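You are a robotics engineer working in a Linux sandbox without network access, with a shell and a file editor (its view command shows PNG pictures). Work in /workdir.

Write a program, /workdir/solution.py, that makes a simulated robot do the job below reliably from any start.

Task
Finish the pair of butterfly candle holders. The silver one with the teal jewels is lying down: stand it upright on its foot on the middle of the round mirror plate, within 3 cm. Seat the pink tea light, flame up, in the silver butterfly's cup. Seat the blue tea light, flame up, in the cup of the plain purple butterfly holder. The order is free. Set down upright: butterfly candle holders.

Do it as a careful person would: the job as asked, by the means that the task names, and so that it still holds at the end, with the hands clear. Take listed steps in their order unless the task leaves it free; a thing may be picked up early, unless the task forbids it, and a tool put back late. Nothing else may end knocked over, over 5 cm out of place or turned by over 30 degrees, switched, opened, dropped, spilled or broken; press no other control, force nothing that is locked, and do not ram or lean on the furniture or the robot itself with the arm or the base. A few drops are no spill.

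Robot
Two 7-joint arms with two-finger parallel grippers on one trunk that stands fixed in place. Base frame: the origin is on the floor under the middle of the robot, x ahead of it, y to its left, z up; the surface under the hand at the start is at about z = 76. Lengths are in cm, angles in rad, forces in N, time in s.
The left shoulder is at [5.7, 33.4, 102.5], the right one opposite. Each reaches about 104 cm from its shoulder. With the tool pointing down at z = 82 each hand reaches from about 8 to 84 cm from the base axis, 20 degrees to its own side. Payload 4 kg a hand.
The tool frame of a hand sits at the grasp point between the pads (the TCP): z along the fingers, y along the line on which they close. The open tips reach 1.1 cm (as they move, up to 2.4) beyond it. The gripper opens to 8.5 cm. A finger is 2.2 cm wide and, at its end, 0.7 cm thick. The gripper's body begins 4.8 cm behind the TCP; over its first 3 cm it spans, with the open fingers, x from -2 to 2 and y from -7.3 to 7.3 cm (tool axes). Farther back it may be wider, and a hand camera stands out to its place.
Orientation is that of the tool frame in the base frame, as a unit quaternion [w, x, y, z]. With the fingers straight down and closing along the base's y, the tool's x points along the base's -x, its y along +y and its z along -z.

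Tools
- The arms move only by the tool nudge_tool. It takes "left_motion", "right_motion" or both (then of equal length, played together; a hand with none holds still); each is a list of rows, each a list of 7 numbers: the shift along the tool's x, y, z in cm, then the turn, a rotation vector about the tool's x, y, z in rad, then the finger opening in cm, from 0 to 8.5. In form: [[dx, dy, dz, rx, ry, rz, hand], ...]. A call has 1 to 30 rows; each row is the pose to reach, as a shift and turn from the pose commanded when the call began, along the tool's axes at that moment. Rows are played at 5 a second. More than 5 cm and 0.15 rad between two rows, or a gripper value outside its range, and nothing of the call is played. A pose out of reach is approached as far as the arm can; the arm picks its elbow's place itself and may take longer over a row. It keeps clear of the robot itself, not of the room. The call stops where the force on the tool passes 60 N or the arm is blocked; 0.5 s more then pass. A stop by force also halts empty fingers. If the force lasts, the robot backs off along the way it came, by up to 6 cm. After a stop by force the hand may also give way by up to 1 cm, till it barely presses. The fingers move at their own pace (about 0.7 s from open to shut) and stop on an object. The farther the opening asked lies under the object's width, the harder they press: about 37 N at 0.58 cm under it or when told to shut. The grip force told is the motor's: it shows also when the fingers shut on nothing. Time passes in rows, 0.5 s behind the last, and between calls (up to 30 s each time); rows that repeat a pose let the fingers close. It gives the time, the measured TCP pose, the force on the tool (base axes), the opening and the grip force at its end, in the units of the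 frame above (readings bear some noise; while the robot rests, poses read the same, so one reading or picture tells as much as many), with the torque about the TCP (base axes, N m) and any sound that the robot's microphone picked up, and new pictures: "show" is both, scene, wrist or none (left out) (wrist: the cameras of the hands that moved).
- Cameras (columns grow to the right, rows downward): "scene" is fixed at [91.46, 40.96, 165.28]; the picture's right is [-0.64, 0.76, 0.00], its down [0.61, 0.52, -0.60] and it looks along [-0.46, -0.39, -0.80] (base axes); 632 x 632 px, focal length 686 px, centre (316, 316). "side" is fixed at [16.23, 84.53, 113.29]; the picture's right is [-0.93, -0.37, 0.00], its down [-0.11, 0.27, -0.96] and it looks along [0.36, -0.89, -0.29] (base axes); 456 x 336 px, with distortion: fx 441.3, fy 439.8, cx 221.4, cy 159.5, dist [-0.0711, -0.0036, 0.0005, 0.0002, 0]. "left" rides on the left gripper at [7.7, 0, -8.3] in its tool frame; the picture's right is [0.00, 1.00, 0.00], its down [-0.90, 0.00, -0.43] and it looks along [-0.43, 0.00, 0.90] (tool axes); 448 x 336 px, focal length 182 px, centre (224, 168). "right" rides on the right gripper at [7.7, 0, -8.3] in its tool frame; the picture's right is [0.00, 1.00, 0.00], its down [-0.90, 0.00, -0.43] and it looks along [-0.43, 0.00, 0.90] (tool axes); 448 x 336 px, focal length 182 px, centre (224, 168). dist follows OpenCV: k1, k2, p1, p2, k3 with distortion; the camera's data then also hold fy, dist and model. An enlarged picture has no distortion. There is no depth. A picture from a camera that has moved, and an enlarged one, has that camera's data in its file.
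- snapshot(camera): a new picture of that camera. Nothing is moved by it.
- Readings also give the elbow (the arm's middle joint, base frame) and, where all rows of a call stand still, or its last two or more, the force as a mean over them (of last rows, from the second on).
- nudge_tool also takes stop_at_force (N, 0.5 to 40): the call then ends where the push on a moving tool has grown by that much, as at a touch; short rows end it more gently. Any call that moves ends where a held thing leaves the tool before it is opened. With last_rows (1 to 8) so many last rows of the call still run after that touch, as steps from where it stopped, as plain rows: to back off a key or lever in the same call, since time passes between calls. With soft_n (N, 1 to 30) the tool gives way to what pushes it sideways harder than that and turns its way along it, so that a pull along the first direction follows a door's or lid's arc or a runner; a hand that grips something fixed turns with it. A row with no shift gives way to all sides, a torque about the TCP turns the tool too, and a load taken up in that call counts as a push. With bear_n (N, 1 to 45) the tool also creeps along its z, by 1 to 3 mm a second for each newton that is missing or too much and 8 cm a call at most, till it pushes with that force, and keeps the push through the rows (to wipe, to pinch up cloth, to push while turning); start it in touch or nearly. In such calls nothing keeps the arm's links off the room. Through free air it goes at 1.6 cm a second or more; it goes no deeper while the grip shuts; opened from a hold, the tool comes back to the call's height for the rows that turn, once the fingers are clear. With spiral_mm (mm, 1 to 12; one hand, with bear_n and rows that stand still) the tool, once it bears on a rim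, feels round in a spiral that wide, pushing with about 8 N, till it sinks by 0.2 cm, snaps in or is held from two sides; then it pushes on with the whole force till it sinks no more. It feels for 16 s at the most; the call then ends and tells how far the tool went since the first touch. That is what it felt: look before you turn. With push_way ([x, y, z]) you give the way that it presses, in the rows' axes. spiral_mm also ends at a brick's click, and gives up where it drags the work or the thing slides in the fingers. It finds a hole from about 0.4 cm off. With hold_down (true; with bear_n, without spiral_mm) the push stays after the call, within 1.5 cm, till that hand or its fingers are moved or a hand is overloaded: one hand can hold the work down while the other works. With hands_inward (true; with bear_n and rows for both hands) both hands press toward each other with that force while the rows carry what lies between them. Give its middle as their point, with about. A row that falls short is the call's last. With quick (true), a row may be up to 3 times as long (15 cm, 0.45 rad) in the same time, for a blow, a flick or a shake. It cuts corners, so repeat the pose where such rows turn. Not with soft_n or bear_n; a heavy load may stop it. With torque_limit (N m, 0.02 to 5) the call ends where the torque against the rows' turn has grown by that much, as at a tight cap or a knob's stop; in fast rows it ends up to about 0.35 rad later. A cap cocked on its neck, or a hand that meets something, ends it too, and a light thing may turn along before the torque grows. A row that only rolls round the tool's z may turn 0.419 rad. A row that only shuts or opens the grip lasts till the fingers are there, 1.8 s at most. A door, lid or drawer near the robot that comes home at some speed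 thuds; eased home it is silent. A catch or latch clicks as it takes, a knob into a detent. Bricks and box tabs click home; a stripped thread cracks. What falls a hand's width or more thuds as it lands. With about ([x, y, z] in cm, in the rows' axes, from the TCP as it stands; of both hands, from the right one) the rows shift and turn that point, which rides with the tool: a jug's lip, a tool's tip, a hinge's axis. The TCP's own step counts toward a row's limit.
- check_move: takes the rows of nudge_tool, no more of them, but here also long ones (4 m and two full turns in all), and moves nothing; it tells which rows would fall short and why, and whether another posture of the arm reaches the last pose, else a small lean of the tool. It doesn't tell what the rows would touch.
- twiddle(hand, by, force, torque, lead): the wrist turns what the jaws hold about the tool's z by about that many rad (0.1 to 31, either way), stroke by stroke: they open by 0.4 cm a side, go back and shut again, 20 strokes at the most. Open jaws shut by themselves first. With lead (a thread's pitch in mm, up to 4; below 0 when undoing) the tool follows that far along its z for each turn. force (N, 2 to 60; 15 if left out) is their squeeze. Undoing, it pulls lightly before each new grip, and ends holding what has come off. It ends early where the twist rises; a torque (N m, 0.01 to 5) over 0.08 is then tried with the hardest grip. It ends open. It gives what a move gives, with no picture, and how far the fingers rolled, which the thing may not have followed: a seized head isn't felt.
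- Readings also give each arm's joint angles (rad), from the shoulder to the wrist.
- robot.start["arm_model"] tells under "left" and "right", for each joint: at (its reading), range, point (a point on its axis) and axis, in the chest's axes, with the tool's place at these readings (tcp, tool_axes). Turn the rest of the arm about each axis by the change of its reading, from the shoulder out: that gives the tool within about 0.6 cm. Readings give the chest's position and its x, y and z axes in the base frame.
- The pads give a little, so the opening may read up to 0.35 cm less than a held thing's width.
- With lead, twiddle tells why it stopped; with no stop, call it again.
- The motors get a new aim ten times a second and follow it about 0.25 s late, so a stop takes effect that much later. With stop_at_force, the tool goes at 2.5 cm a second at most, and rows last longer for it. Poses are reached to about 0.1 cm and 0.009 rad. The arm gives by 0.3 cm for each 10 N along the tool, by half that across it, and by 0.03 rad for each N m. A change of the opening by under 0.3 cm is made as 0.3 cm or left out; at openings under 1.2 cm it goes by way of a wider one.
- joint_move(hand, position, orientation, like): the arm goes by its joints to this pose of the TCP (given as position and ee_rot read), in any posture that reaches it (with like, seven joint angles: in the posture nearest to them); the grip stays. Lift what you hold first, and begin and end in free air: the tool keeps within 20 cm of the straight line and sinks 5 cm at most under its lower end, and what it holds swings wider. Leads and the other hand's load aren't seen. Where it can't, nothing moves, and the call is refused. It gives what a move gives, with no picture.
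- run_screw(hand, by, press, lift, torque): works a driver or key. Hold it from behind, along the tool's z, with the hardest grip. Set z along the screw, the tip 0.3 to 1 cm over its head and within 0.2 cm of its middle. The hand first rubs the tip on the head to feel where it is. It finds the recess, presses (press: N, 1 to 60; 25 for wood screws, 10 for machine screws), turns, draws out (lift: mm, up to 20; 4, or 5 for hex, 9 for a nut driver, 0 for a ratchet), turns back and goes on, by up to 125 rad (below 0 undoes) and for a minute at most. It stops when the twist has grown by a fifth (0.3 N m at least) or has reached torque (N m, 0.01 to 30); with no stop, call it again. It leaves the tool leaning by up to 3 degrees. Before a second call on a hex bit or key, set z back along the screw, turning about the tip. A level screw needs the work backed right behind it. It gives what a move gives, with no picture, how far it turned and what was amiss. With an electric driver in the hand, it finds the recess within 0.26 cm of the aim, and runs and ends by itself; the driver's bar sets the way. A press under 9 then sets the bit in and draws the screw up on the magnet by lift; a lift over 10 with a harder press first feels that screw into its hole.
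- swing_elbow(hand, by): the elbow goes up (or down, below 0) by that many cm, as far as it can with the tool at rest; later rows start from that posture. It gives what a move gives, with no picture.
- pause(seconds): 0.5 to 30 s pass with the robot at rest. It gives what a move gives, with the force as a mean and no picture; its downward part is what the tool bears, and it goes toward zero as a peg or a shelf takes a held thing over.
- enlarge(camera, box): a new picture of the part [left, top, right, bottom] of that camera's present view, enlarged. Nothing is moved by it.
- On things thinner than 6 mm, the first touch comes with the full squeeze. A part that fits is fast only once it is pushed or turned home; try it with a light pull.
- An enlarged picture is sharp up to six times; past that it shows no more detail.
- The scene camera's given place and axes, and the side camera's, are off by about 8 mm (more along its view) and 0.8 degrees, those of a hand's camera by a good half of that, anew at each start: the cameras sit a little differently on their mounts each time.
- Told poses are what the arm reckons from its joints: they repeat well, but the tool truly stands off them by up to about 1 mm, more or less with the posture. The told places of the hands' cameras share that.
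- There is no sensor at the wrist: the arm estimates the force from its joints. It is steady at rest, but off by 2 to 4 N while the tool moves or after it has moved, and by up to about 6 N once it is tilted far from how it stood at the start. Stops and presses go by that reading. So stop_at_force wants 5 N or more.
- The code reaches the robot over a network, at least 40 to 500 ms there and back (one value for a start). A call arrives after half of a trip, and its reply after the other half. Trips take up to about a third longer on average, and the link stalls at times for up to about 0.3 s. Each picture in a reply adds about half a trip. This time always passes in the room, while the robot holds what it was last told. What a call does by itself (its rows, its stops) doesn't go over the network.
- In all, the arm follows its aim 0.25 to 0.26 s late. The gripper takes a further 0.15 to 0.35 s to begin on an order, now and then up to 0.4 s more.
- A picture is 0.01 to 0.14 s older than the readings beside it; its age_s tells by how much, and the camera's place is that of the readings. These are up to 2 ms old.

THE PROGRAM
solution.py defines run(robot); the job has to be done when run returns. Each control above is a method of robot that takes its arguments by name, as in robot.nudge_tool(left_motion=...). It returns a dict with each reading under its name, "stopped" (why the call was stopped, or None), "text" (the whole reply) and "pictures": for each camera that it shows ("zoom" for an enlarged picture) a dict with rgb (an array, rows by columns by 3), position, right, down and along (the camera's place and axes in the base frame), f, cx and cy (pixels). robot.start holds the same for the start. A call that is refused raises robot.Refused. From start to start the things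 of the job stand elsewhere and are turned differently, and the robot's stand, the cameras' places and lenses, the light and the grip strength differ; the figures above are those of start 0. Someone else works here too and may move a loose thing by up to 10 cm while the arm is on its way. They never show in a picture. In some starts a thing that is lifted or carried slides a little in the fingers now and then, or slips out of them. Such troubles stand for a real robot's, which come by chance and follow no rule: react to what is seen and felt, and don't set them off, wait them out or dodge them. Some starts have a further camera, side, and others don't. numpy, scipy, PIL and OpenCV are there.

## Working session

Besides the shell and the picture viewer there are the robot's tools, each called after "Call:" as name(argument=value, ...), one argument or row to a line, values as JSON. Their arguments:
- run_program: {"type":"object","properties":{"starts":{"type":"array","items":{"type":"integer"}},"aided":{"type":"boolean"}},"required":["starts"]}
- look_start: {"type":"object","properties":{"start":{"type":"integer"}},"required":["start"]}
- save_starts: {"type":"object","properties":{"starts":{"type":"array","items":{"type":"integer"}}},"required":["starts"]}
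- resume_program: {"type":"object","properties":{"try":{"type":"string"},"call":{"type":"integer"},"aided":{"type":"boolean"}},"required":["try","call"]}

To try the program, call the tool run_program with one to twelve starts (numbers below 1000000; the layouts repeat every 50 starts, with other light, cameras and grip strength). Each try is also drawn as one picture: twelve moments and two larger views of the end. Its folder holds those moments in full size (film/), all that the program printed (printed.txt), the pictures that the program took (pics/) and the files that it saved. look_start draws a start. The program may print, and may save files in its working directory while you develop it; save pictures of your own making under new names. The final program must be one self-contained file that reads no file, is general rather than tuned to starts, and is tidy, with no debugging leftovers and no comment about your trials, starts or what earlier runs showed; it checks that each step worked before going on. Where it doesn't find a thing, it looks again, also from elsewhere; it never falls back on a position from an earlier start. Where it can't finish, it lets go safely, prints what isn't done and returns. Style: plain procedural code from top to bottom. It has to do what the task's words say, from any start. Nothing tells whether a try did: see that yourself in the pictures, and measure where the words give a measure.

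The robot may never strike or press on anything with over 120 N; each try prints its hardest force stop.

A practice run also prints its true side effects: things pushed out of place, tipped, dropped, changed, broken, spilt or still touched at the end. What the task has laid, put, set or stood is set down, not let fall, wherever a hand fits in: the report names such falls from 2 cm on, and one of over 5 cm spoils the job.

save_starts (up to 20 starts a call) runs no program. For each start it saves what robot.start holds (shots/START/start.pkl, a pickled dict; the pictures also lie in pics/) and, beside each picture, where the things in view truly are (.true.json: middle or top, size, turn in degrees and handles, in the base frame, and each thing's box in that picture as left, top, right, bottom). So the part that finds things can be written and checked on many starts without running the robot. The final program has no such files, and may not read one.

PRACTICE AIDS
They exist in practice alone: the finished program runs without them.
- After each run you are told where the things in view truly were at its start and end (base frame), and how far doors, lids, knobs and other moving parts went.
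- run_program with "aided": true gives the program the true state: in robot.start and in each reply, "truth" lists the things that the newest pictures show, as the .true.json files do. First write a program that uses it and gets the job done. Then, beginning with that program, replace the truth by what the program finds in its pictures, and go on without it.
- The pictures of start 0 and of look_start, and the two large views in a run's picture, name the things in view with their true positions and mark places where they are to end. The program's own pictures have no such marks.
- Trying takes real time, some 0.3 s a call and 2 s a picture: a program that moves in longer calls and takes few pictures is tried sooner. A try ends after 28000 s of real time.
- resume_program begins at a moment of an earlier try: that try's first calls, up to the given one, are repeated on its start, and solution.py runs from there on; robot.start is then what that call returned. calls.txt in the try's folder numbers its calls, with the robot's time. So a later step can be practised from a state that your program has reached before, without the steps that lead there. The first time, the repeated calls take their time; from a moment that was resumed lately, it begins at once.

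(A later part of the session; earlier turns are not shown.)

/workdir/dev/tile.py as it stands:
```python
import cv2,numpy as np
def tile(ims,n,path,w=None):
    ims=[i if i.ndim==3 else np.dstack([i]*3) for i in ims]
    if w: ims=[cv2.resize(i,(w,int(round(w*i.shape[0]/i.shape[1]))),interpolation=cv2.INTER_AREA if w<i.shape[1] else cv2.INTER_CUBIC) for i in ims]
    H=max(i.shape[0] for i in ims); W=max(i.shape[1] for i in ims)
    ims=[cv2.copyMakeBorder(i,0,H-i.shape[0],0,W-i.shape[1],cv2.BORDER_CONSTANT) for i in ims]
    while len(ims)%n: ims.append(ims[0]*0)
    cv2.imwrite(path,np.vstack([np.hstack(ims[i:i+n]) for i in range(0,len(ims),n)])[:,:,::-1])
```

```bash
cd /workdir; ls dev; wc -l dev/p*.py; cat dev/p1_base.py dev/p3_plan.py
```

```text
a.png
aid.py
b.png
build.sh
c1.py
e1.py
e10.py
e11.py
e12.py
e13.py
e14.py
e2.py
e3.py
e4.py
e5.py
e6.py
e7.py
e8.py
e9.py
ed.py
exp.py
f1.py
f2.py
f3.pkl
f3.py
h1.py
harness.py
jew.pkl
k1.py
k2.py
k3.py
k4.py
kin.py
lg.py
lib.py
list.py
lv.sh
m1.py
m2.pkl
m2.py
m3.py
o1.txt
o2.txt
off.py
p1_base.py
p2_motion.py
p3_plan.py
p4_vision.py
p5_find.py
p6_task.py
pics.py
pr.py
r1.py
safe_v1.py
sheet.py
show.py
t1.py
tile.py
v1.py
v2.py
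v3.py
v4.py
v5.py
v6.py
v7.py
v8.py
v9.py
wing.pkl
x_back.py
x_block.py
x_cur.py
x_drop.py
x_miss.py
x_probe.py
x_shift.py
  157 dev/p1_base.py
  271 dev/p2_motion.py
  276 dev/p3_plan.py
  281 dev/p4_vision.py
  179 dev/p5_find.py
  349 dev/p6_task.py
    6 dev/pics.py
    6 dev/pr.py
 1525 total
"""Stand the silver butterfly holder on the mirror plate and seat both tea lights.

Lengths are in cm and angles in rad.  A pose is a pair (position, rotation matrix).
A holder's frame has its origin under the middle of the foot, x along the wings,
y from the wings toward the cup and z up.
"""
import itertools
from types import SimpleNamespace

import cv2
import numpy as np
from scipy import ndimage
from scipy.optimize import least_squares
from scipy.spatial import cKDTree
from scipy.spatial.transform import Rotation

HANDS = ("left", "right")
HOLDERS, LIGHTS = ("purple", "silver"), ("blue", "pink")
PLACES = {"blue": "purple", "silver": "mirror", "pink": "silver"}  # where each thing belongs
LABELS = {"purple": "purple holder", "silver": "silver holder", "blue": "blue tea light", "pink": "pink tea light",
          "mirror": "mirror plate"}
UP = np.array([0.0, 0.0, 1.0])
TABLE_Z = 76.0
OPEN = 8.5

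# Shapes of the things.
MIRROR_RADIUS, MIRROR_HEIGHT = 6.35, 0.3
LIGHT_RADIUS, LIGHT_HEIGHT, FLAME_HEIGHT = 1.885, 1.78, 3.72
HELD_RADIUS = {"blue": 1.87, "pink": 1.85}  # as a light shows between the fingers
FOOT_RADIUS = 4.23
CUP_Y, CUP_RADIUS, CUP_FLOOR, CUP_RIM = 0.8, 2.055, 0.35, 1.73
WING_HINGE_Y, WING_FOLD = -3.07, 0.412
WING_OUTLINE = np.array([
    (0, 0.4), (0, 5.8), (0.45, 5.4), (1, 6.3), (2, 7.5), (3, 8.55), (4, 9.45), (5, 10.05), (6, 10.45),
    (6.9, 10.68), (6.95, 10.5), (6.4, 9.8), (6.22, 9.1), (6.2, 8), (6.05, 7), (5.85, 6), (5.1, 4.85),
    (4.3, 4.4), (3.65, 4.05), (3.95, 3.5), (4.05, 2.7), (3.85, 1.95), (4.35, 1.7), (4.58, 1.15),
    (4.4, 0.6), (3.9, 0.25), (3.3, 0.4), (3, 0.85), (2.2, 0.45), (1.3, 0.35)])
WING_JEWELS = np.array([
    (0.97, 6.06), (1.4, 6.53), (1.8, 7.01), (2.25, 7.5), (2.63, 7.97), (3.09, 8.44), (3.54, 8.87), (3.97, 9.25),
    (4.51, 9.6), (5.04, 9.83), (5.57, 10.09), (6.11, 10.29), (6.67, 10.5), (5.76, 8.82), (5.31, 8.47),
    (4.78, 8.16), (4.27, 7.87), (5.61, 6.81), (5.08, 6.6), (4.53, 6.36), (3.95, 6.24)])

S = SimpleNamespace()  # the robot, its newest readings and what has been found


class Setback(Exception):
    """A step did not work out; the caller looks again and retries."""


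# ---------------------------------------------------------------- geometry

def unit(v):
    return v / np.linalg.norm(v, axis=-1, keepdims=True)


def turn(axis, angle):
    return Rotation.from_euler(axis, angle).as_matrix()


def rotvec(R):
    return Rotation.from_matrix(R).as_rotvec()


def rotmat(w):
    return Rotation.from_rotvec(w).as_matrix()


def compose(a, b):
    return a[0] + a[1] @ b[0], a[1] @ b[1]


def invert(a):
    return -a[1].T @ a[0], a[1].T


def apply(pose, points):
    return np.asarray(points, float) @ pose[1].T + pose[0]


def shifted(pose, shift):
    return pose[0] + shift, pose[1]


def backed(pose, distance):
    """The tool pose drawn back along the fingers."""
    return pose[0] - distance * pose[1][:, 2], pose[1]


def tool_rotation(heading, lean):
    """Fingers down, their tips swung by `lean` toward `heading`, the camera's side."""
    return turn("z", heading) @ turn("y", -lean) @ np.diag([1.0, -1.0, -1.0])


def between(a, b, count):
    """`count` evenly spaced poses after a, the last one being b."""
    share = np.arange(1, count + 1)[:, None] / count
    return list(zip(a[0] + share * (b[0] - a[0]), a[1] @ rotmat(share * rotvec(a[1].T @ b[1]))))


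def steps_along(start, waypoints, step, swing):
    poses = []
    for goal in waypoints:
        count = max(np.linalg.norm(goal[0] - start[0]) / step, np.linalg.norm(rotvec(start[1].T @ goal[1])) / swing, 1)
        poses += between(start, goal, int(np.ceil(count)))
        start = goal
    return poses


def circle(radius, centre=(0, 0, 0), count=48, start=0.0, end=2 * np.pi):
    angle = start + (end - start) * (np.arange(count) + 0.5) / count
    return np.column_stack([radius * np.cos(angle), radius * np.sin(angle), 0 * angle]) + centre


def on_wing(flat, side, behind=0.0):
    """Points (out from the body, up) of a wing, in the holder's frame."""
    out, up = np.asarray(flat, float).T
    c, s = np.cos(WING_FOLD), np.sin(WING_FOLD)
    return np.column_stack([side * (out * c + behind * s), WING_HINGE_Y + out * s - behind * c, up])


def wing_cloud():
    """Points that cover a holder's wings and feelers."""
    grid = np.mgrid[0:7:0.8, 0.5:11:0.8].reshape(2, -1).T
    outline = WING_OUTLINE.astype(np.float32)
    flat = np.vstack([WING_OUTLINE, [p for p in grid if cv2.pointPolygonTest(outline, tuple(p), False) > 0]])
    feelers = [(side * x, -3.1, z) for side in (1, -1) for x, z in ((0.2, 7), (0.5, 8.5), (1.4, 9.6), (2.2, 8.9))]
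    return np.vstack([on_wing(flat, 1), on_wing(flat, -1), feelers])


WING_CLOUD = wing_cloud()
HOLDER_CLOUD = np.vstack([WING_CLOUD, circle(FOOT_RADIUS, count=28), circle(CUP_RADIUS, (0, CUP_Y, CUP_RIM), 14)])
LIGHT_CLOUD = np.vstack([circle(LIGHT_RADIUS, count=12), circle(LIGHT_RADIUS, (0, 0, LIGHT_HEIGHT), 12),
                         [(0, 0, FLAME_HEIGHT)]])

JEWELS = np.vstack([on_wing(WING_JEWELS, 1, 0.08), on_wing(WING_JEWELS, -1, 0.08),
                    [(0, -3.26, 0.7 + 0.559 * i) for i in range(10)]])


def cloud_of(name):
    return HOLDER_CLOUD if name in HOLDERS else LIGHT_CLOUD if name in LIGHTS else circle(MIRROR_RADIUS, count=16)


def middle_of(name, pose):
    return apply(pose, (0, -1.3, 4.8) if name in HOLDERS else (0, 0, 1.2) if name in LIGHTS else (0, 0, 0))


def heading_of(v):
    return np.arctan2(v[1], v[0])


def tilt_of(pose):
    return np.arccos(np.clip(pose[1][2, 2], -1, 1))


def cup_of(holder):
    """The middle of the floor of the cup of a holder at this pose."""
    return apply(holder, (0, CUP_Y, CUP_FLOOR))


# ---------------------------------------------------------------- planning a transfer

EASY, TIGHT = 0.55, 0.2  # scores of a plan that is taken at once, and of the worst that is taken at all
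LIGHT_LEAN = 0.21        # the hand leans this far off the wings while it seats a light
TOPPLED = 0.7            # a light tilted by more than this does not come back upright
LOOK_HEIGHT = 5.5        # a light this far over its seat leaves the cup in view
LIGHT_PINCH = 0.42       # a light is gripped this far under its width; a full grip could crush its shell
FIRM = 13.0              # held with less than this force, a light tips in the fingers at a touch


def wing_grip(dip):
    """The tool in a holder's frame, from behind across the hind wings, pointing down by `dip`; and the width held."""
    return backed((np.array([0, -1.43, 3.1]), tool_rotation(np.pi / 2, np.pi / 2 - dip)), 0.3), 7.37


def cup_grip(heading, lean):
    """The tool in a holder's frame, the finger tips round the cup; and the width held."""
    return backed((np.array([0, CUP_Y, 1.4]), tool_rotation(heading, lean)), 1.8), 4.25


def light_grip(heading, lean):
    """The tool in a light's frame, the finger tips round the upper part of its body; and the width held."""
    return backed((np.array([0, 0, 0.7 + 0.35 * lean ** 2]), tool_rotation(heading, lean)), 2.2), 3.72


def wheel_grip(quarter, lean, depth):
    """The same for a light on its side, the tips `depth` below its axis: across it for even quarters, else on its faces."""
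    R = turn("y", -np.pi / 2) @ tool_rotation(quarter * np.pi / 2, lean)
    return backed((np.array([depth, 0, LIGHT_HEIGHT / 2]), R), 2.25), LIGHT_HEIGHT if quarter % 2 else 3.72


def new_job(name, hand, grip, goal, cost, into=None):
    """A transfer of the thing to the pose `goal`.  After setbacks the costs are stirred, to try other ways."""
    riders = [light for light in LIGHTS if name in HOLDERS and seated(light, name)]
    spare = 1.3 if cup_under(name) else 2.3
    return SimpleNamespace(name=name, hand=hand, grip=grip[0], held=invert(grip[0]), width=grip[1], goal=goal, into=into,
                           opening=min(grip[1] + spare, OPEN), release=min(grip[1] + 1.3, OPEN),
                           shut=grip[1] - LIGHT_PINCH if name in LIGHTS else 0.0, carried=[name] + riders,
                           cost=cost + S.rng.uniform(0, 0.1 * S.failures[name]))


def seated(light, holder):
    if light not in S.things or holder not in S.things:
        return False
    pose = compose(invert(S.things[holder]), S.things[light])
    return np.hypot(pose[0][0], pose[0][1] - CUP_Y) < 0.7 and pose[0][2] < CUP_FLOOR + 0.5 and tilt_of(pose) < 0.15


def cup_near(place, distance):
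    """The standing holder whose cup is within the distance of the place, seen from above; None if there is none."""
    return next((holder for holder in HOLDERS if holder in S.things and tilt_of(S.things[holder]) < 0.2
                 and np.linalg.norm((place - cup_of(S.things[holder]))[:2]) < distance), None)


def cup_under(name):
    """The holder on or in whose cup a light is."""
    return cup_near(middle_of(name, S.things[name]), CUP_RADIUS) if name in LIGHTS and name in S.things else None


def grip_frame(name):
    """The pose by which a thing is gripped: a light that is nearly upright counts as upright, and as clear of a cup's rim."""
    pose = S.things[name]
    if name in HOLDERS or tilt_of(pose) > TOPPLED:
        return pose
    origin, rest = middle_of(name, pose) - middle_of(name, (np.zeros(3), np.eye(3))), nearest_rest(name, pose)[0]
    if cup_under(name):
        origin[2] = max(origin[2], S.things[cup_under(name)][0][2] + CUP_RIM - 0.3)
    elif origin[2] < rest[2] + 0.3:
        origin[2] = rest[2]
    return origin, np.eye(3)


def approach(job, share):
    """The tool on its way in to the grip: at the grip for a share of 0, hovering before it for 1."""
    pick = compose(grip_frame(job.name), job.grip)
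    return backed(pick, 9.0 * share) if job.name in HOLDERS else shifted(pick, 8.0 * share * UP)


def pick_legs(job):
    return [([approach(job, 0), shifted(approach(job, 0), 3.0 * UP)], job.opening, job.carried + [(cup_under(job.name), "cup")], None)]


def put_pose(job):
    return compose(job.goal, invert(job.held))


def put_hover(job):
    return shifted(put_pose(job), (LOOK_HEIGHT if job.into else 3.0) * UP)


def way_out(job, put):
    """Waypoints that take the open hand clear of what it has set down."""
    if job.name in HOLDERS:
        return [backed(put, 5.0), shifted(backed(put, 6.0), 7.0 * UP)]
    return [shifted(put, 11.0 * UP)]


def put_legs(job):
    return [([put_pose(job)] + way_out(job, put_pose(job)), job.release, job.carried + [job.into], None)]


def load_of(job):
    return apply(job.held, cloud_of(job.name)[::2])


def sweep(start, end, corners, height, long_way):
    """Waypoints at one height past the corners, the hand turning evenly with its closing line kept level."""
    line = np.array([start[0], *corners, end[0]])
    line[:, 2] = height
    way = np.r_[0, np.cumsum(np.linalg.norm(np.diff(line, axis=0), axis=1) + 0.01)]
    spin = (heading_of(end[1][:, 1]) - heading_of(start[1][:, 1]) + np.pi) % (2 * np.pi) - np.pi
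    pitch = rotvec(start[1].T @ turn("z", -spin) @ end[1])
    spin -= long_way * 2 * np.pi * np.sign(spin)
    shares = np.unique(np.round(np.r_[way / way[-1], np.linspace(0, 1, 7)], 3))
    return [(np.array([np.interp(s * way[-1], way, c) for c in line.T]),
             turn("z", s * spin) @ start[1] @ rotmat(s * pitch)) for s in shares]


def carry_routes(job, start):
    """Ways from `start` to the hover over the goal, as (cost, legs): low and short ones first."""
    load, hover = load_of(job), put_hover(job)
    level = put_pose(job)[0][2] - job.goal[0][2] + TABLE_Z
    ends = [(0.0, hover)]
    if job.into:
        ends = [(0.0, shifted(hover, 7.0 * S.things[job.into][1][:, 1])), (2.2, shifted(hover, 7.0 * UP))]
    routes = []
    for end_cost, end in ends:
        aside = unit(np.cross(end[0] - start[0], UP) + 1e-6)
        for rise in (5.3, 8.5, 16.0) if job.name in HOLDERS else (2.0, 5.5, 13.0):
            for bend in (0, 12, -12):
                for long_way in (0, 1):
                    corners = [(start[0] + end[0]) / 2 + bend * aside] if bend else []
                    way = sweep(start, end, corners, level + rise, long_way) + [end]
                    legs = [(way, job.width, job.carried, load), ([hover], job.width, job.carried + [job.into], load)]
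                    routes.append((end_cost + 0.4 * rise + 0.06 * abs(bend) + 1.0 * long_way, legs))
    return sorted(routes, key=lambda route: route[0])


def hand_clearance(start, legs):
    """A quick test, without the arm: the least gap between the hand with its load and the loose things."""
    waypoints, gap, ignore, load = legs[0]
    balls = np.vstack([HAND_BALLS, finger_balls(gap), np.column_stack([load, np.full(len(load), 0.2)])])
    centres = np.array([apply(pose, balls[:, :3]) for pose in steps_along(start, waypoints, 3.0, 0.15)])
    return (cKDTree(thing_points(ignore)).query(centres, distance_upper_bound=9)[0] - balls[:, 3]).min()


def best_route(job, q, start, tries, enough):
    """The best way from any of the postures q at `start` to the end of the job: its score, each q's, and its legs."""
    best = (-9, None, None)
    for _, legs in carry_routes(job, start):
        if hand_clearance(start, legs) < 0.6:
            continue
        score = rate(job.hand, q, start, legs + put_legs(job))[0]
        if score.max() > best[0] + 0.05:
            best = (score.max(), score, legs)
        tries -= 1
        if tries == 0 or best[0] > enough:
            break
    return best


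def with_other_parked(hand):
    other = HANDS[hand == "left"]
    S.planned = {other: S.parked[other]}


def choose(jobs):
    """The best of the jobs, with the posture to begin it in; None if none can be done."""
    known = {}

    def rated(hand, start, legs):
        key = (hand, np.round(start[0], 2).tobytes(), np.round(start[1], 2).tobytes())
        if key not in known:
            with_other_parked(hand)
            q = postures_for(hand, start)
            known[key] = (q, *rate(hand, q, start, legs))
        return known[key]

    for job in jobs:
        job.score = rated(job.hand, approach(job, 1), pick_legs(job))[1].max(initial=-9)
        if job.score > TIGHT:
            job.score = min(job.score, rated(job.hand, put_hover(job), put_legs(job))[1].max(initial=-9))
    jobs = sorted((job for job in jobs if job.score > TIGHT), key=lambda job: job.cost - min(job.score, 0.8))
    best, best_liking = None, -np.inf
    for job in jobs[:14]:
        if min(job.score, 0.8) - job.cost < best_liking:
            break
        with_other_parked(job.hand)
        q, pick_score, lifted = rated(job.hand, approach(job, 1), pick_legs(job))
        good = pick_score > max(TIGHT, min(job.score, EASY) - 0.1)
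        score, scores, _ = best_route(job, lifted[good], pick_legs(job)[0][0][-1], 20, min(EASY, job.score - 0.1))
        scores = np.minimum(scores, pick_score[good]) if score > TIGHT else pick_score[good] - 1
        liking = min(max(scores.max(), job.score - 0.6), 0.8) - job.cost
        if liking > best_liking:
            best, best_liking = job, liking
            job.posture = q[good][np.argmax(scores - 0.02 * np.linalg.norm(q[good] - joints(job.hand), axis=1))]
            job.chain = score  # DEBUG
    S.planned = {}
    return best


def seat_pose(holder, heading=0.0):
    """Where a light sits in the holder, turned so that a grip from `heading` comes from the cup's open side."""
    return compose(holder, (np.array([0, CUP_Y, CUP_FLOOR]), turn("z", np.pi / 2 - heading)))


def seating_score(hand, holder):
    """How well the hand could seat a light in a holder standing at this pose."""
    job = new_job("pink", hand, light_grip(0, -LIGHT_LEAN), seat_pose(holder), 0, "silver")
    with_other_parked(hand)
    return rate(hand, postures_for(hand, put_hover(job), 30), put_hover(job), put_legs(job))[0].max(initial=-9)


def plan_standing():
    """A job that takes the silver holder to the middle of the mirror, facing so that its cup can be served."""
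    grips = [(wing_grip(np.radians(26)), 0.0), (wing_grip(np.radians(32)), 0.3)]
    if S.things["silver"][1][2, 1] > 0.5:
        up = S.things["silver"][1][2]
        grips = [(cup_grip(heading_of(-up), lean), 0.0) for lean in (0.75, 0.9)]
    jobs = []
    for yaw in np.radians(np.arange(0, 360, 15)):
        goal = (S.things["mirror"][0] + MIRROR_HEIGHT * UP, turn("z", yaw))
        serving = 1.5 * (0.8 - np.clip(max(seating_score(hand, goal) for hand in HANDS), 0, 0.8))
        jobs += [new_job("silver", hand, grip, goal, cost + serving) for hand in HANDS for grip, cost in grips]
    return choose(jobs)


def plan_seating(light, holder):
    """A job that takes the standing light straight to the holder's cup."""
    if tilt_of(S.things[light]) > TOPPLED or cup_under(light):
        return None
    styles = ((0, -LIGHT_LEAN, 0.0), (0, -0.16, 0.3), (np.pi, LIGHT_LEAN, 0.45), (np.pi, 0.16, 0.6))
    return choose([new_job(light, hand, light_grip(heading + side, lean), seat_pose(S.things[holder], heading), cost, holder)
                   for hand in HANDS for heading in np.radians(np.arange(0, 360, 30)) for side, lean, cost in styles])


def free_spots(job_name, count):
    """Places on the free strip of the table that both arms reach, those farthest from other things first."""
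    spots = np.array([(S.corner[0] + x, y, TABLE_Z) for x in (9, 13, 17, 21) for y in range(-18, 19, 3)], float)
    mirror = apply(S.things["mirror"], cloud_of("mirror")) if "mirror" in S.things else np.zeros((1, 3))
    room = cKDTree(np.vstack([thing_points([job_name]), mirror])).query(spots)[0] - (3 if job_name in HOLDERS else 0)
    liking = np.minimum(room, 10) - 0.15 * np.abs(spots[:, 1]) - 0.15 * np.maximum(spots[:, 0] - 55, 0)
    return spots[[i for i in np.argsort(-liking) if room[i] > 3][:count]]


def plan_moving(light):
    """A job that sets the light down where both arms can take it, turning it up by as much as one grip allows."""
    pose, holder = grip_frame(light), cup_under(light)
    tilt, rest = tilt_of(pose), LIGHT_RESTS[0]
    if tilt > TOPPLED:
        S.things[light] = pose = pose[0], turn("z", heading_of(pose[1][:, 2])) @ turn("y", tilt)
    if tilt > TOPPLED and holder:
        rest = LIGHT_RESTS[1]
        grips = [(wheel_grip(quarter, lean, -0.6 if quarter % 2 else 0.25), 0.3 * abs(lean))
                 for quarter in range(4) for lean in (-0.2, -0.4, -0.6, -0.8)]
    elif tilt > 1.9:
        rest = LIGHT_RESTS[1]
        grips = [(wheel_grip(quarter, (1 - quarter) * lean, 0.8), 0.0) for quarter in (0, 2) for lean in (0.2, 0.4, 0.6)]
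    elif tilt > TOPPLED:
        grips = [(light_grip(heading, side * lean), abs(lean - 0.8)) for heading, side in ((0, 1), (np.pi, -1))
                 for lean in (0.65, 0.8, 0.95)]
    elif holder:
        slope = S.things[light][1][:, 2]
        grips = [(light_grip(heading, lean), 0.3 * abs(lean) + abs(slope @ turn("z", heading)[:, 1]))
                 for heading in np.radians(np.arange(0, 360, 15)) for lean in (-0.25, -0.4)]
    else:
        grips = [(light_grip(heading, lean), 0.3 * abs(lean))
                 for heading in np.radians(np.arange(0, 360, 45)) for lean in (0, -0.4, -0.7)]
    if holder:  # the camera has to look into the cup from its open side
        grips = [(grip, cost) for grip, cost in grips if (pose[1] @ grip[0][1])[:, 0] @ S.things[holder][1][:, 1] > 0.3]
    heading = heading_of(pose[1][:, 1]) - np.pi / 2
    return choose([new_job(light, hand, grip, resting(light, rest, heading + spin, spot), cost + 0.03 * rank + 0.05 * abs(spin))
                   for hand in HANDS for rank, spot in enumerate(free_spots(light, 4))
                   for grip, cost in grips for spin in (0.0, 1.0, -1.0)])
```

```bash
cd /workdir; cat dev/p6_task.py; cat dev/e14.py; cat dev/off.py
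```

```text
# ---------------------------------------------------------------- the steps

# Places (x, y to the hand's own side, z, turn of the camera toward that side, lean) from which the hands look round.
LOOKOUTS = ((52, 27, 122, 0.0, -0.1), (48, 17, 112, 0.5, 0.0), (56, 40, 110, -0.7, 0.1), (52, 26, 108, -0.2, 0.1))
PARKING = (30, 58, 108, -0.8, 0.0)
# Where to try a light over its cup, one after the other, in cm along the tool's x and y.
RIM_SEARCH = ((0, 0), (-0.12, 0), (0.12, 0), (0, 0.14), (0, -0.14), (-0.25, 0), (0.25, 0),
              (-0.16, 0.18), (-0.16, -0.18), (0.16, 0.18), (0.16, -0.18))


def station(hand, place):
    """The tool's pose at a lookout or at the parking place, and the postures for it, the best first."""
    x, y, z, spin, lean = place
    side = 1 if hand == "left" else -1
    pose = np.array([x, side * y, z], float), tool_rotation(np.pi + side * spin, lean)
    q = postures_for(hand, pose, 100)
    return pose, q[np.argsort(0.15 * np.linalg.norm(q - joints(hand), axis=1) - comfort(hand, q, OPEN))]


def go_to(hand, place):
    """Take the empty hand to a lookout or to its parking place; it rises first if it finds no way."""
    for _ in range(3):
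        pose, postures = station(hand, place)
        if np.linalg.norm(pose[0] - S.aim[hand][0]) < 1:
            return
        if any(travel(hand, q, pose) for q in postures[:3]):
            return
        glide(hand, [shifted(S.aim[hand], 7 * UP)], stop_at_force=15)
    raise Setback(f"the {hand} arm finds no clear way")


def prepare(robot):
    S.robot, S.reading, S.rng = robot, robot.start, np.random.default_rng(0)
    S.things, S.cameras, S.planned, S.held, S.setbacks = {}, {}, {}, None, 0
    S.doubted, S.seen_seated, S.lookouts, S.failures = set(), set(), list(LOOKOUTS), dict.fromkeys(PLACES, 0)
    S.corner, S.table_found = np.array([38.0, -80.0, TABLE_Z]), False
    S.refused = [np.zeros(3)]  # places to which a move by the joints was declined
    S.gap = {hand: OPEN for hand in HANDS}
    S.aim = {hand: tool_pose(hand) for hand in HANDS}
    S.parked = {hand: station(hand, PARKING)[1][0] for hand in HANDS}
    for hand in HANDS:
        calibrate(hand, robot.start)


def survey():
    """Find all five things, from further lookouts while one is not plainly seen; forget those that are seen nowhere."""
    wanted = dict.fromkeys(["mirror", *HOLDERS, *LIGHTS], 0.0)
    in_cups = [light for light in LIGHTS if light not in undone()]
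    for lookout in S.lookouts:
        for hand in sorted(HANDS, key=lambda hand: S.aim[hand][0][2]):
            go_to(hand, lookout)
        S.reading = S.robot.pause(seconds=0.5)
        views = [snapshot(hand) for hand in HANDS]
        S.table_found = S.table_found or find_table(views[1])
        for name in list(wanted):
            pose, share = find(name, views)
            if share > max(SURE, wanted[name]):
                S.things[name], wanted[name] = pose, share
            hidden = name in in_cups and PLACES[name] not in wanted and seated(name, PLACES[name])
            if share > PLAIN or hidden:
                del wanted[name]
        if S.table_found and not wanted:
            break
    for name, share in wanted.items():
        if share == 0 and not (name in in_cups and wanted.get(PLACES[name])):
            S.things.pop(name, None)
    S.doubted = set()
    S.seen_seated = {light for light in S.seen_seated if seated(light, PLACES[light])}


def steady_view(hand, place, radius):
    """A close look once the arm has come to rest; later moves start from where the tool then truly stands."""
    S.reading = S.robot.pause(seconds=0.5)
    view = close_up(hand, place, radius)
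    S.aim[hand] = view.tool
    return view


def confirm(view, name, reach):
    """Correct the pose of a thing that should lie within `reach` of where it was last seen."""
    pose, share = track(view, name, reach)
    if share < SURE:
        S.doubted.add(name)
        raise Setback(f"the {LABELS[name]} is not where it was")
    S.things[name] = pose
    if name in LIGHTS and seated(name, PLACES[name]):
        S.seen_seated.add(name)


def gripping(hand):
    return S.reading[hand + "_finger_gap"] > 1.0 and S.reading[hand + "_grip_force"] > 4


def check_hold(job):
    if not gripping(job.hand):
        S.reading = S.robot.pause(seconds=1.0)  # the grip force dips while a thing slides, so read it once more
    if not gripping(job.hand) or abs(S.reading[job.hand + "_finger_gap"] - job.width) > (0.9 if job.name in HOLDERS else 0.4):
        raise Setback(f"the {LABELS[job.name]} is not held right")


def measure_hold(job, view):
    """See how the thing lies between the fingers now."""
    check_hold(job)
    pose, axes = compose(view.tool, job.held), view.tool[1]
    shape, scale = shape_of(job.name), pixels_per_cm(view, view.tool[0])
    shifts = shifts_within(1.2, 0.08)[:, [0, 2, 1]] @ axes.T
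    if job.name in HOLDERS:  # askew between the fingers, the wings let them close further
        skew, give = np.arccos(min(view.gap / job.width, 1)), 0.05
        swings = itertools.product(np.arange(-3, 4) * 0.08, (-0.08, 0, 0.08), (-skew, 0, skew))
    else:
        swings, give = itertools.product(np.arange(-5, 6) * 0.08, [0], [0]), 0.02
    about = np.column_stack([axes[:, 1], np.cross(axes[:, 1], pose[1][:, 2]), pose[1][:, 2]])
    turned = [twisted(pose, np.r_[0, 0, 0, about @ swing], view.tool[0]) for swing in swings]
    freedom = freedom_of([0.2, 0.05, 0.2], [give, 0.06, give], axes)
    fits = [fit(view, job.name, shape, rough, freedom, 0.25 * scale, view.tool[0])
            for rough in [pose] + likely_poses(view, job.name, shape, turned, shifts, 1 + 0.05 * scale, 3)]
    pose, share = max(fits, key=lambda found: found[1])
    if share > SURE:
        job.held = compose(invert(view.tool), pose)
    S.things[job.name] = compose(view.tool, job.held)


def pick_up(job):
    """Close in on the thing in stages, looking again at each, then grip it and lift it a little."""
    hand, name = job.hand, job.name
    set_fingers(hand, job.opening)
    if not travel(hand, job.posture, approach(job, 1)):
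        raise Setback(f"the {hand} arm finds no clear way")
    planned, under = grip_frame(name), cup_under(name)
    for share, onward in ((1, 0.45), (0.45, 0), (0, 0)):
        view = steady_view(hand, middle_of(name, S.things[name]), 7.5 if name in HOLDERS else 5.0 if under else 3.5)
        if under:
            confirm(view, under, 1.0)
        confirm(view, name, 1.5)
        if np.linalg.norm(rotvec(planned[1].T @ grip_frame(name)[1])) > 0.3 or cup_under(name) != under or seated(name, under):
            raise Setback(f"the {LABELS[name]} lies otherwise than it seemed")
        if share == 0 and np.linalg.norm(approach(job, 0)[0] - S.aim[hand][0]) > 0.6:
            raise Setback(f"the {LABELS[name]} has shifted")
        glide(hand, [approach(job, share), approach(job, onward)], step=0.6, stop_at_force=8)
    set_fingers(hand, job.shut)
    check_hold(job)
    if name in LIGHTS and S.reading[hand + "_grip_force"] < FIRM:
        set_fingers(hand, job.shut - 0.31)
    S.held = name
    glide(hand, [shifted(S.aim[hand], (3 if name in HOLDERS else 2) * UP)], step=1.0)
    check_hold(job)


def carry(job):
    """Take the held thing to the hover over its goal: low along straight lines, or else by the joints."""
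    hand = job.hand
    score, _, legs = best_route(job, joints(hand)[None], S.aim[hand], 36, min(EASY, job.score - 0.1))
    if score < TIGHT / 2:
        glide(hand, [shifted(S.aim[hand], 5 * UP)])
        above = shifted(put_hover(job), 6 * UP)
        q = best_posture(hand, above, put_legs(job))
        if q is None or not travel(hand, q, above, job.carried, load_of(job)):
            raise Setback(f"no clear way to carry the {LABELS[job.name]}")
        legs = [([put_hover(job)],)]
    for leg in legs:
        check_hold(job)
        glide(hand, leg[0])
    check_hold(job)


def let_go(job):
    """Open the fingers, draw the hand clear and see how the thing has come to rest."""
    S.things[job.name] = compose(tool_pose(job.hand), job.held)
    set_fingers(job.hand, job.release)
    S.held = None
    S.things[job.name] = nearest_rest(job.name, S.things[job.name])
    glide(job.hand, way_out(job, S.aim[job.hand]), step=1.5)
    view = steady_view(job.hand, middle_of(job.name, S.things[job.name]), 8.0 if job.name in HOLDERS else 4.6)
    if job.into:
        confirm(view, job.into, 0.6)
    confirm(view, job.name, 1.5)


def set_down(job):
    """Lower the held thing till it touches, and let go."""
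    hand = job.hand
    measure_hold(job, steady_view(hand, middle_of(job.name, compose(S.aim[hand], job.held)), 9.0 if job.name in HOLDERS else 3.2))
    glide(hand, [put_hover(job), shifted(put_pose(job), 1.0 * UP)], step=0.6, stop_at_force=8)
    move(hand, [shifted(put_pose(job), -1.0 * UP)], step=0.2, stop_at_force=5)
    check_hold(job)
    let_go(job)


def aim_at_cup(job, view, reach):
    """Fit the cup and the held light in one picture; the goal puts the light's bottom in the cup as the hand holds it.

    Over that goal, the light is past the rim below `inside_height`, and the fingers meet the rim at `release_height`.
    """
    confirm(view, job.into, reach)
    measure_hold(job, view)
    job.goal = cup_of(S.things[job.into]), job.attitude @ job.held[1]
    tips = apply(put_pose(job), [(1.1, 0, 2.2), (-1.1, 0, 2.2)])[:, 2].min() - job.goal[0][2]
    job.release_height = max(CUP_RIM - CUP_FLOOR - tips, 0.4)
    past_rim = CUP_RIM - CUP_FLOOR - 0.2 - LIGHT_RADIUS * tilt_of(job.goal)
    if job.release_height > past_rim - 0.05 or tilt_of(job.goal) > 0.16:
        raise Setback(f"the {LABELS[job.name]} has slid in the fingers")
    job.inside_height = max(min(past_rim, 1.1), job.release_height + 0.09)


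def ease_off_rim(job):
    """A light whose edge has met the rim tips in the fingers; move it toward its low side to bring that edge inside."""
    measure_hold(job, steady_view(job.hand, cup_of(S.things[job.into]) + 1.8 * UP, 4.4))
    bottom, R = S.things[job.name]
    slope, off = R[:, 2] * (1, 1, 0), (cup_of(S.things[job.into]) - bottom) * (1, 1, 0)
    if np.linalg.norm(slope) > 0.22 or np.linalg.norm(off) > 0.7:
        raise Setback(f"the {LABELS[job.name]} has tipped on the rim")
    if np.linalg.norm(slope) > 0.06:
        move(job.hand, [shifted(S.aim[job.hand], off + 0.15 * unit(slope))], step=0.15, stop_at_force=8)


def seat(job):
    """Lower the held light into the cup, feeling for the rim, and let go once it is inside."""
    hand = job.hand
    job.attitude = put_pose(job)[1]
    aim_at_cup(job, steady_view(hand, cup_of(S.things[job.into]) + 3.2 * UP, 6.0), 1.5)
    glide(hand, [put_hover(job)])
    for miss in RIM_SEARCH:
        glide(hand, [shifted(put_pose(job), 2.2 * UP)], step=0.6)
        aim_at_cup(job, steady_view(hand, cup_of(S.things[job.into]) + 1.8 * UP, 4.4), 0.4)
        put = shifted(put_pose(job), job.attitude[:, :2] @ miss * (1, 1, 0))
        glide(hand, [shifted(put, 2.2 * UP), shifted(put, 1.8 * UP)], step=0.2)
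        for _ in range(2):
            stopped = move(hand, [shifted(put, job.release_height * UP)], step=0.15, stop_at_force=5)
            height = tool_pose(hand)[0][2] - put[0][2]
            if not stopped or not job.release_height + 0.1 < height < 1.25:
                break
        check_hold(job)
        if height < job.inside_height:
            ease_off_rim(job)
            return let_go(job)
    raise Setback(f"the {LABELS[job.name]} does not go into the cup")


def set_aside(job):
    """Stand the held thing on a free part of the table, so that the step can be begun afresh."""
    hand = job.hand
    if job.name in LIGHTS:
        glide(hand, [shifted(S.aim[hand], 4 * UP)], stop_at_force=15)
    pose, job.into, job.score = compose(S.aim[hand], job.held), None, 0.5
    upright = rotmat(np.cross(pose[1][:, 2], UP) / np.sinc(tilt_of(pose) / np.pi)) @ pose[1]
    choices = []
    for spot in free_spots(job.name, 5):
        for spin in (0, 0.8, -0.8):
            job.goal = spot, turn("z", spin) @ upright
            choices.append((min(best_route(job, joints(hand)[None], S.aim[hand], 8, 0.4)[0], 0.4) - 0.01 * len(choices), job.goal))
    score, job.goal = max(choices, key=lambda choice: choice[0], default=(-9, None))
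    if job.goal is None or job.name in HOLDERS and score < 0:
        raise Setback("no free place on the table is within reach")
    carry(job)
    set_down(job)


def recover(job):
    """After a setback: put down what is still held, and take the open hand clear."""
    hand = job.hand
    S.reading = S.robot.pause(seconds=1.0)
    if S.held and gripping(hand):
        try:
            return set_aside(job)
        except Setback as setback:
            print("Could not set it aside:", setback)
    if S.held:
        S.things[job.name] = nearest_rest(job.name, compose(tool_pose(hand), job.held))
        if gripping(hand):
            drop = compose(S.aim[hand], job.held)[0][2] - S.things[job.name][0][2]
            move(hand, [shifted(S.aim[hand], -(drop + 1) * UP)], step=0.5, stop_at_force=6)
        S.held = None
    set_fingers(hand, max(job.release, S.gap[hand]))
    if S.aim[hand][0][2] < TABLE_Z + 18:
        move(hand, way_out(job, S.aim[hand]), step=1.5, stop_at_force=15)


def standing_on_mirror():
    return ("silver" in S.things and "mirror" in S.things and tilt_of(S.things["silver"]) < 0.1
            and np.linalg.norm((S.things["silver"][0] - S.things["mirror"][0])[:2]) < 1.6)


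def undone():
    """The things that are not yet where they belong."""
    return [name for name, place in PLACES.items()
            if not (name in S.seen_seated and seated(name, place) if name in LIGHTS else standing_on_mirror())]


def plan_clearing():
    """A job that moves away a loose light which stands near the mirror or the silver holder."""
    for light in LIGHTS:
        if light in S.things and light in undone() and min(
                np.linalg.norm(S.things[light][0] - S.things[name][0]) for name in ("mirror", "silver")) < 14:
            return plan_moving(light)
    return None


def next_job():
    for name in sorted(undone(), key=lambda name: S.failures[name] // 4):
        target = PLACES[name]
        if name not in S.things or target not in S.things or tilt_of(S.things[target]) > 0.1:
            continue
        if name == "silver":
            job = plan_standing() or plan_clearing()
        else:
            job = plan_seating(name, target) or plan_moving(name)
        if job:
            return job
    return None


def transfer(job):
    go_to(HANDS[job.hand == "left"], PARKING)
    try:
        pick_up(job)
        carry(job)
        if job.into:
            seat(job)
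        else:
            set_down(job)
    except (Setback, S.robot.Refused):
        S.failures[job.name] += 1
        recover(job)
        raise


def run(robot):
    prepare(robot)
    for rounds_left in range(26, -1, -1):
        try:
            survey()
            if not undone() or rounds_left == 0:
                break
            job = next_job() if S.table_found else None
            if job is None:
                S.doubted, S.lookouts = {*undone(), *map(PLACES.get, undone())}, S.lookouts[1:] + S.lookouts[:1]
                raise Setback("nothing can be done with what is in view")
            transfer(job)
        except (Setback, robot.Refused) as setback:
            print("Setback:", setback)
            S.setbacks += 1
            if S.setbacks > 15:
                break
    for name in undone():
        print(f"Not done: the {LABELS[name]} is not in its place.")
    if not undone():
        print("Done: the silver holder stands on the mirror and both tea lights are seated.")
exec(open('off.py').read())
load(39); r=Run('025_start39'); e=r.L[57]; print(e['held'],e['tool'][0],e['q'])
S.things=dict(e['things']); S.corner=e['corner']; S.held='silver'; S.rng=np.random.default_rng(0); S.failures=dict.fromkeys(PLACES,0); S.refused=[np.zeros(3)]
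S.reading=dict(S.reading); 
for h in HANDS: S.reading[h+'_joint angles']=e['q'][h]
job=new_job('silver','right',wing_grip(np.radians(26)),None,0); hand='right'
st=shifted(e['tool'],4*UP); q=follow(hand,joints(hand)[None],[st])[0][:,-1]
pose=compose(st,job.held); job.score=0.5
upright = rotmat(np.cross(pose[1][:, 2], UP) / np.sinc(tilt_of(pose) / np.pi)) @ pose[1]
print(pose[0],tilt_of(pose),comfort(hand,q,7.37,['silver'],load_of(job)))
for spot in free_spots('silver',5):
    for spin in (0,.8,-.8):
        job.goal=spot,turn('z',spin)@upright
        print(spot,spin,best_route(job,q,st,8,0.4)[0])
import pickle,json,glob,time,sys,os
src=''.join(open(f).read() for f in sorted(glob.glob('/workdir/dev/p[0-9]_*.py')))
exec(src)
np.set_printoptions(precision=2,suppress=True,linewidth=160)
def truth_of(s):
    T={}
    for f in glob.glob(f'/workdir/shots/{s}/pics/*.true.json'):
        for t in json.load(open(f))['things']:
            if 'centre' in t: T[t['name']]=t
    return T
NAMES={'silver':'jewelled butterfly candle holder','purple':'plain butterfly candle holder','mirror':'mirror candle plate','pink':'pink battery tea light','blue':'blue battery tea light'}
def poses_of(T):
    out={}
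    for k,n in NAMES.items():
        if n not in T: continue
        t=T[n]; R=Rotation.from_euler('ZX',[t['yaw'],-t['tilt']],degrees=True).as_matrix()
        out[k]=(np.array(t['centre'])-R[:,2]*{'silver':5.35,'purple':5.35,'mirror':0.15}.get(k,1.85),R)
    return out
def load(s):
    d=pickle.load(open(f'/workdir/shots/{s}/start.pkl','rb'))
    S.robot=SimpleNamespace(start=d); S.reading=d; S.things=poses_of(truth_of(s)); S.corner=np.r_[S.things['silver'][0][:2]-(40.1,89.5),76]
    S.planned={}; S.gap={h:8.5 for h in HANDS}; S.aim={h:tool_pose(h) for h in HANDS}
import tile
S.cameras={}
def draw(view,pose,outline,im=None,col=(255,0,0),k=2):
    if im is None: im=cv2.resize(np.clip(view.rgb,0,255).astype(np.uint8),None,fx=k,fy=k,interpolation=cv2.INTER_CUBIC)
    if len(outline):
        for u in project(view,apply(pose,outline[:,:3])): cv2.circle(im,tuple(np.round(((u+0.5)*k-0.5)*8).astype(int).tolist()),7,col,-1,cv2.LINE_AA,3)
    return im
def logs(pattern):
    for d in sorted(glob.glob('/workdir/runs/'+pattern)):
        try: L=pickle.load(open(d+'/log.pkl','rb'))
        except Exception: continue
        def rd(e): h=e['hand']; return {'pictures':{h:e['pic']},h+'_finger_gap':e['gap'],h+'_position':e['tool'][0],h+'_ee_rot':np.roll(Rotation.from_matrix(e['tool'][1]).as_quat(),1)}
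        for e in L:
            if e['tag']=='startfingers': calibrate(e['hand'],rd(e))
        for i,e in enumerate(L):
            if 'hand' in e: yield d.split('/')[-1]+'/%d'%i,e['tag'],(lambda e=e:view_of(rd(e),e['hand'],e['hand'])),e['truth']
def tune(obs,make,P,sig,rounds=6,width=1.0):
    """obs: list of [view,name,pose0,freedom]; make(P)->shape"""
    P=np.array(P,float); P0=P.copy(); sig=np.array(sig,float); m=len(P); xs=[]
    for v,name,pose,fr in obs:
        p,q=fit(v,name,make(P),pose,fr,12); w=rotvec(p[1]@pose[1].T); xs.append(np.linalg.lstsq(fr.T,np.r_[p[0]-pose[0],w],rcond=None)[0])
    for it in range(rounds):
        H=np.diag(1/sig**2); g=(P0-P)/sig**2; keep=[]; tot=[]
        for (v,name,pose,fr),x in zip(obs,xs):
            now=twisted(pose,x@fr,pose[0]); ol=make(P)(v,now); u,n=outline_pixels(v,now,ol); off=np.arange(-5,5.1,0.5)
            st,be,ce=edge_belief(v,name,u[:,None]+off[:,None]*n[:,None],n[:,None],now[0]); be*=np.where(ol[:,9:]>0,ce,1)
            b,h,a=st[:,:-2],st[:,1:-1],st[:,2:]; r,c=np.nonzero((h>b)&(h>=a)&(be[:,1:-1]>0.2)); f=off[c+1]+0.25*((b-a)/(b-2*h+a-1e-6))[r,c]
            w=be[r,c+1]*np.exp(-0.5*(f/(width*(2 if it<rounds//2 else 1)))**2); tot.append(w.sum()/len(ol))
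            Jx=np.column_stack([((project(v,apply(twisted(pose,(x+0.01*e)@fr,pose[0]),ol[:,:3]))-u)*n).sum(1)/0.01 for e in np.eye(len(x))])[r]
            cols=[]
            for e in np.eye(m):
                for d in (1e-4,-1e-4,1e-6):
                    o2=make(P+d*e)(v,now)
                    if len(o2)==len(ol): break
                cols.append(((project(v,apply(now,o2[:,:3]))-u)*n).sum(1)/d if len(o2)==len(ol) else 0*u[:,0])
            Jp=np.column_stack(cols)[r]; A=np.linalg.inv(Jx.T@(w[:,None]*Jx)+np.eye(len(x))); B=Jx.T@(w[:,None]*Jp); gx=Jx.T@(w*f)-x
            H+=Jp.T@(w[:,None]*Jp)-B.T@A@B; g+=Jp.T@(w*f)-B.T@A@gx; keep.append((A,B,gx))
        dP=np.linalg.solve(H,g); P+=dP
        for x,(A,B,gx) in zip(xs,keep): x+=A@(gx-B@dP)
    print('P',P.round(3).tolist(),'\nsd',np.sqrt(np.diag(np.linalg.inv(H))).round(3).tolist(),'share',np.percentile(tot,[0,50,100]))
    return P,[twisted(pose,x@fr,pose[0]) for (v,name,pose,fr),x in zip(obs,xs)]
class Run:
    def __init__(s,name):
        s.dir=glob.glob('/workdir/runs/'+name)[0]; s.L=pickle.load(open(s.dir+'/views.pkl','rb')); s.cams=None
    def rd(s,i):
        e=s.L[i]; h=e['hand']; p=dict(e['pic']); p['rgb']=cv2.imdecode(p['rgb'],-1)
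        return {'pictures':{h:p},h+'_finger_gap':e['gap'],h+'_position':e['tool'][0],h+'_ee_rot':np.roll(Rotation.from_matrix(e['tool'][1]).as_quat(),1)}
    def view(s,i):
        if s.cams is None:
            S.cameras={}
            for k in (0,1): calibrate(s.L[k]['hand'],s.rd(k))
            s.cams=S.cameras
        S.cameras=s.cams; e=s.L[i]; S.things=dict(e['things']); S.held=e['held']; S.corner=e['corner']
        return view_of(s.rd(i),e['hand'],e['hand'])
def runs(pattern):
    for d in sorted(glob.glob('/workdir/runs/'+pattern)):
        if os.path.exists(d+'/views.pkl'): yield Run(d.split('/')[-1])
```

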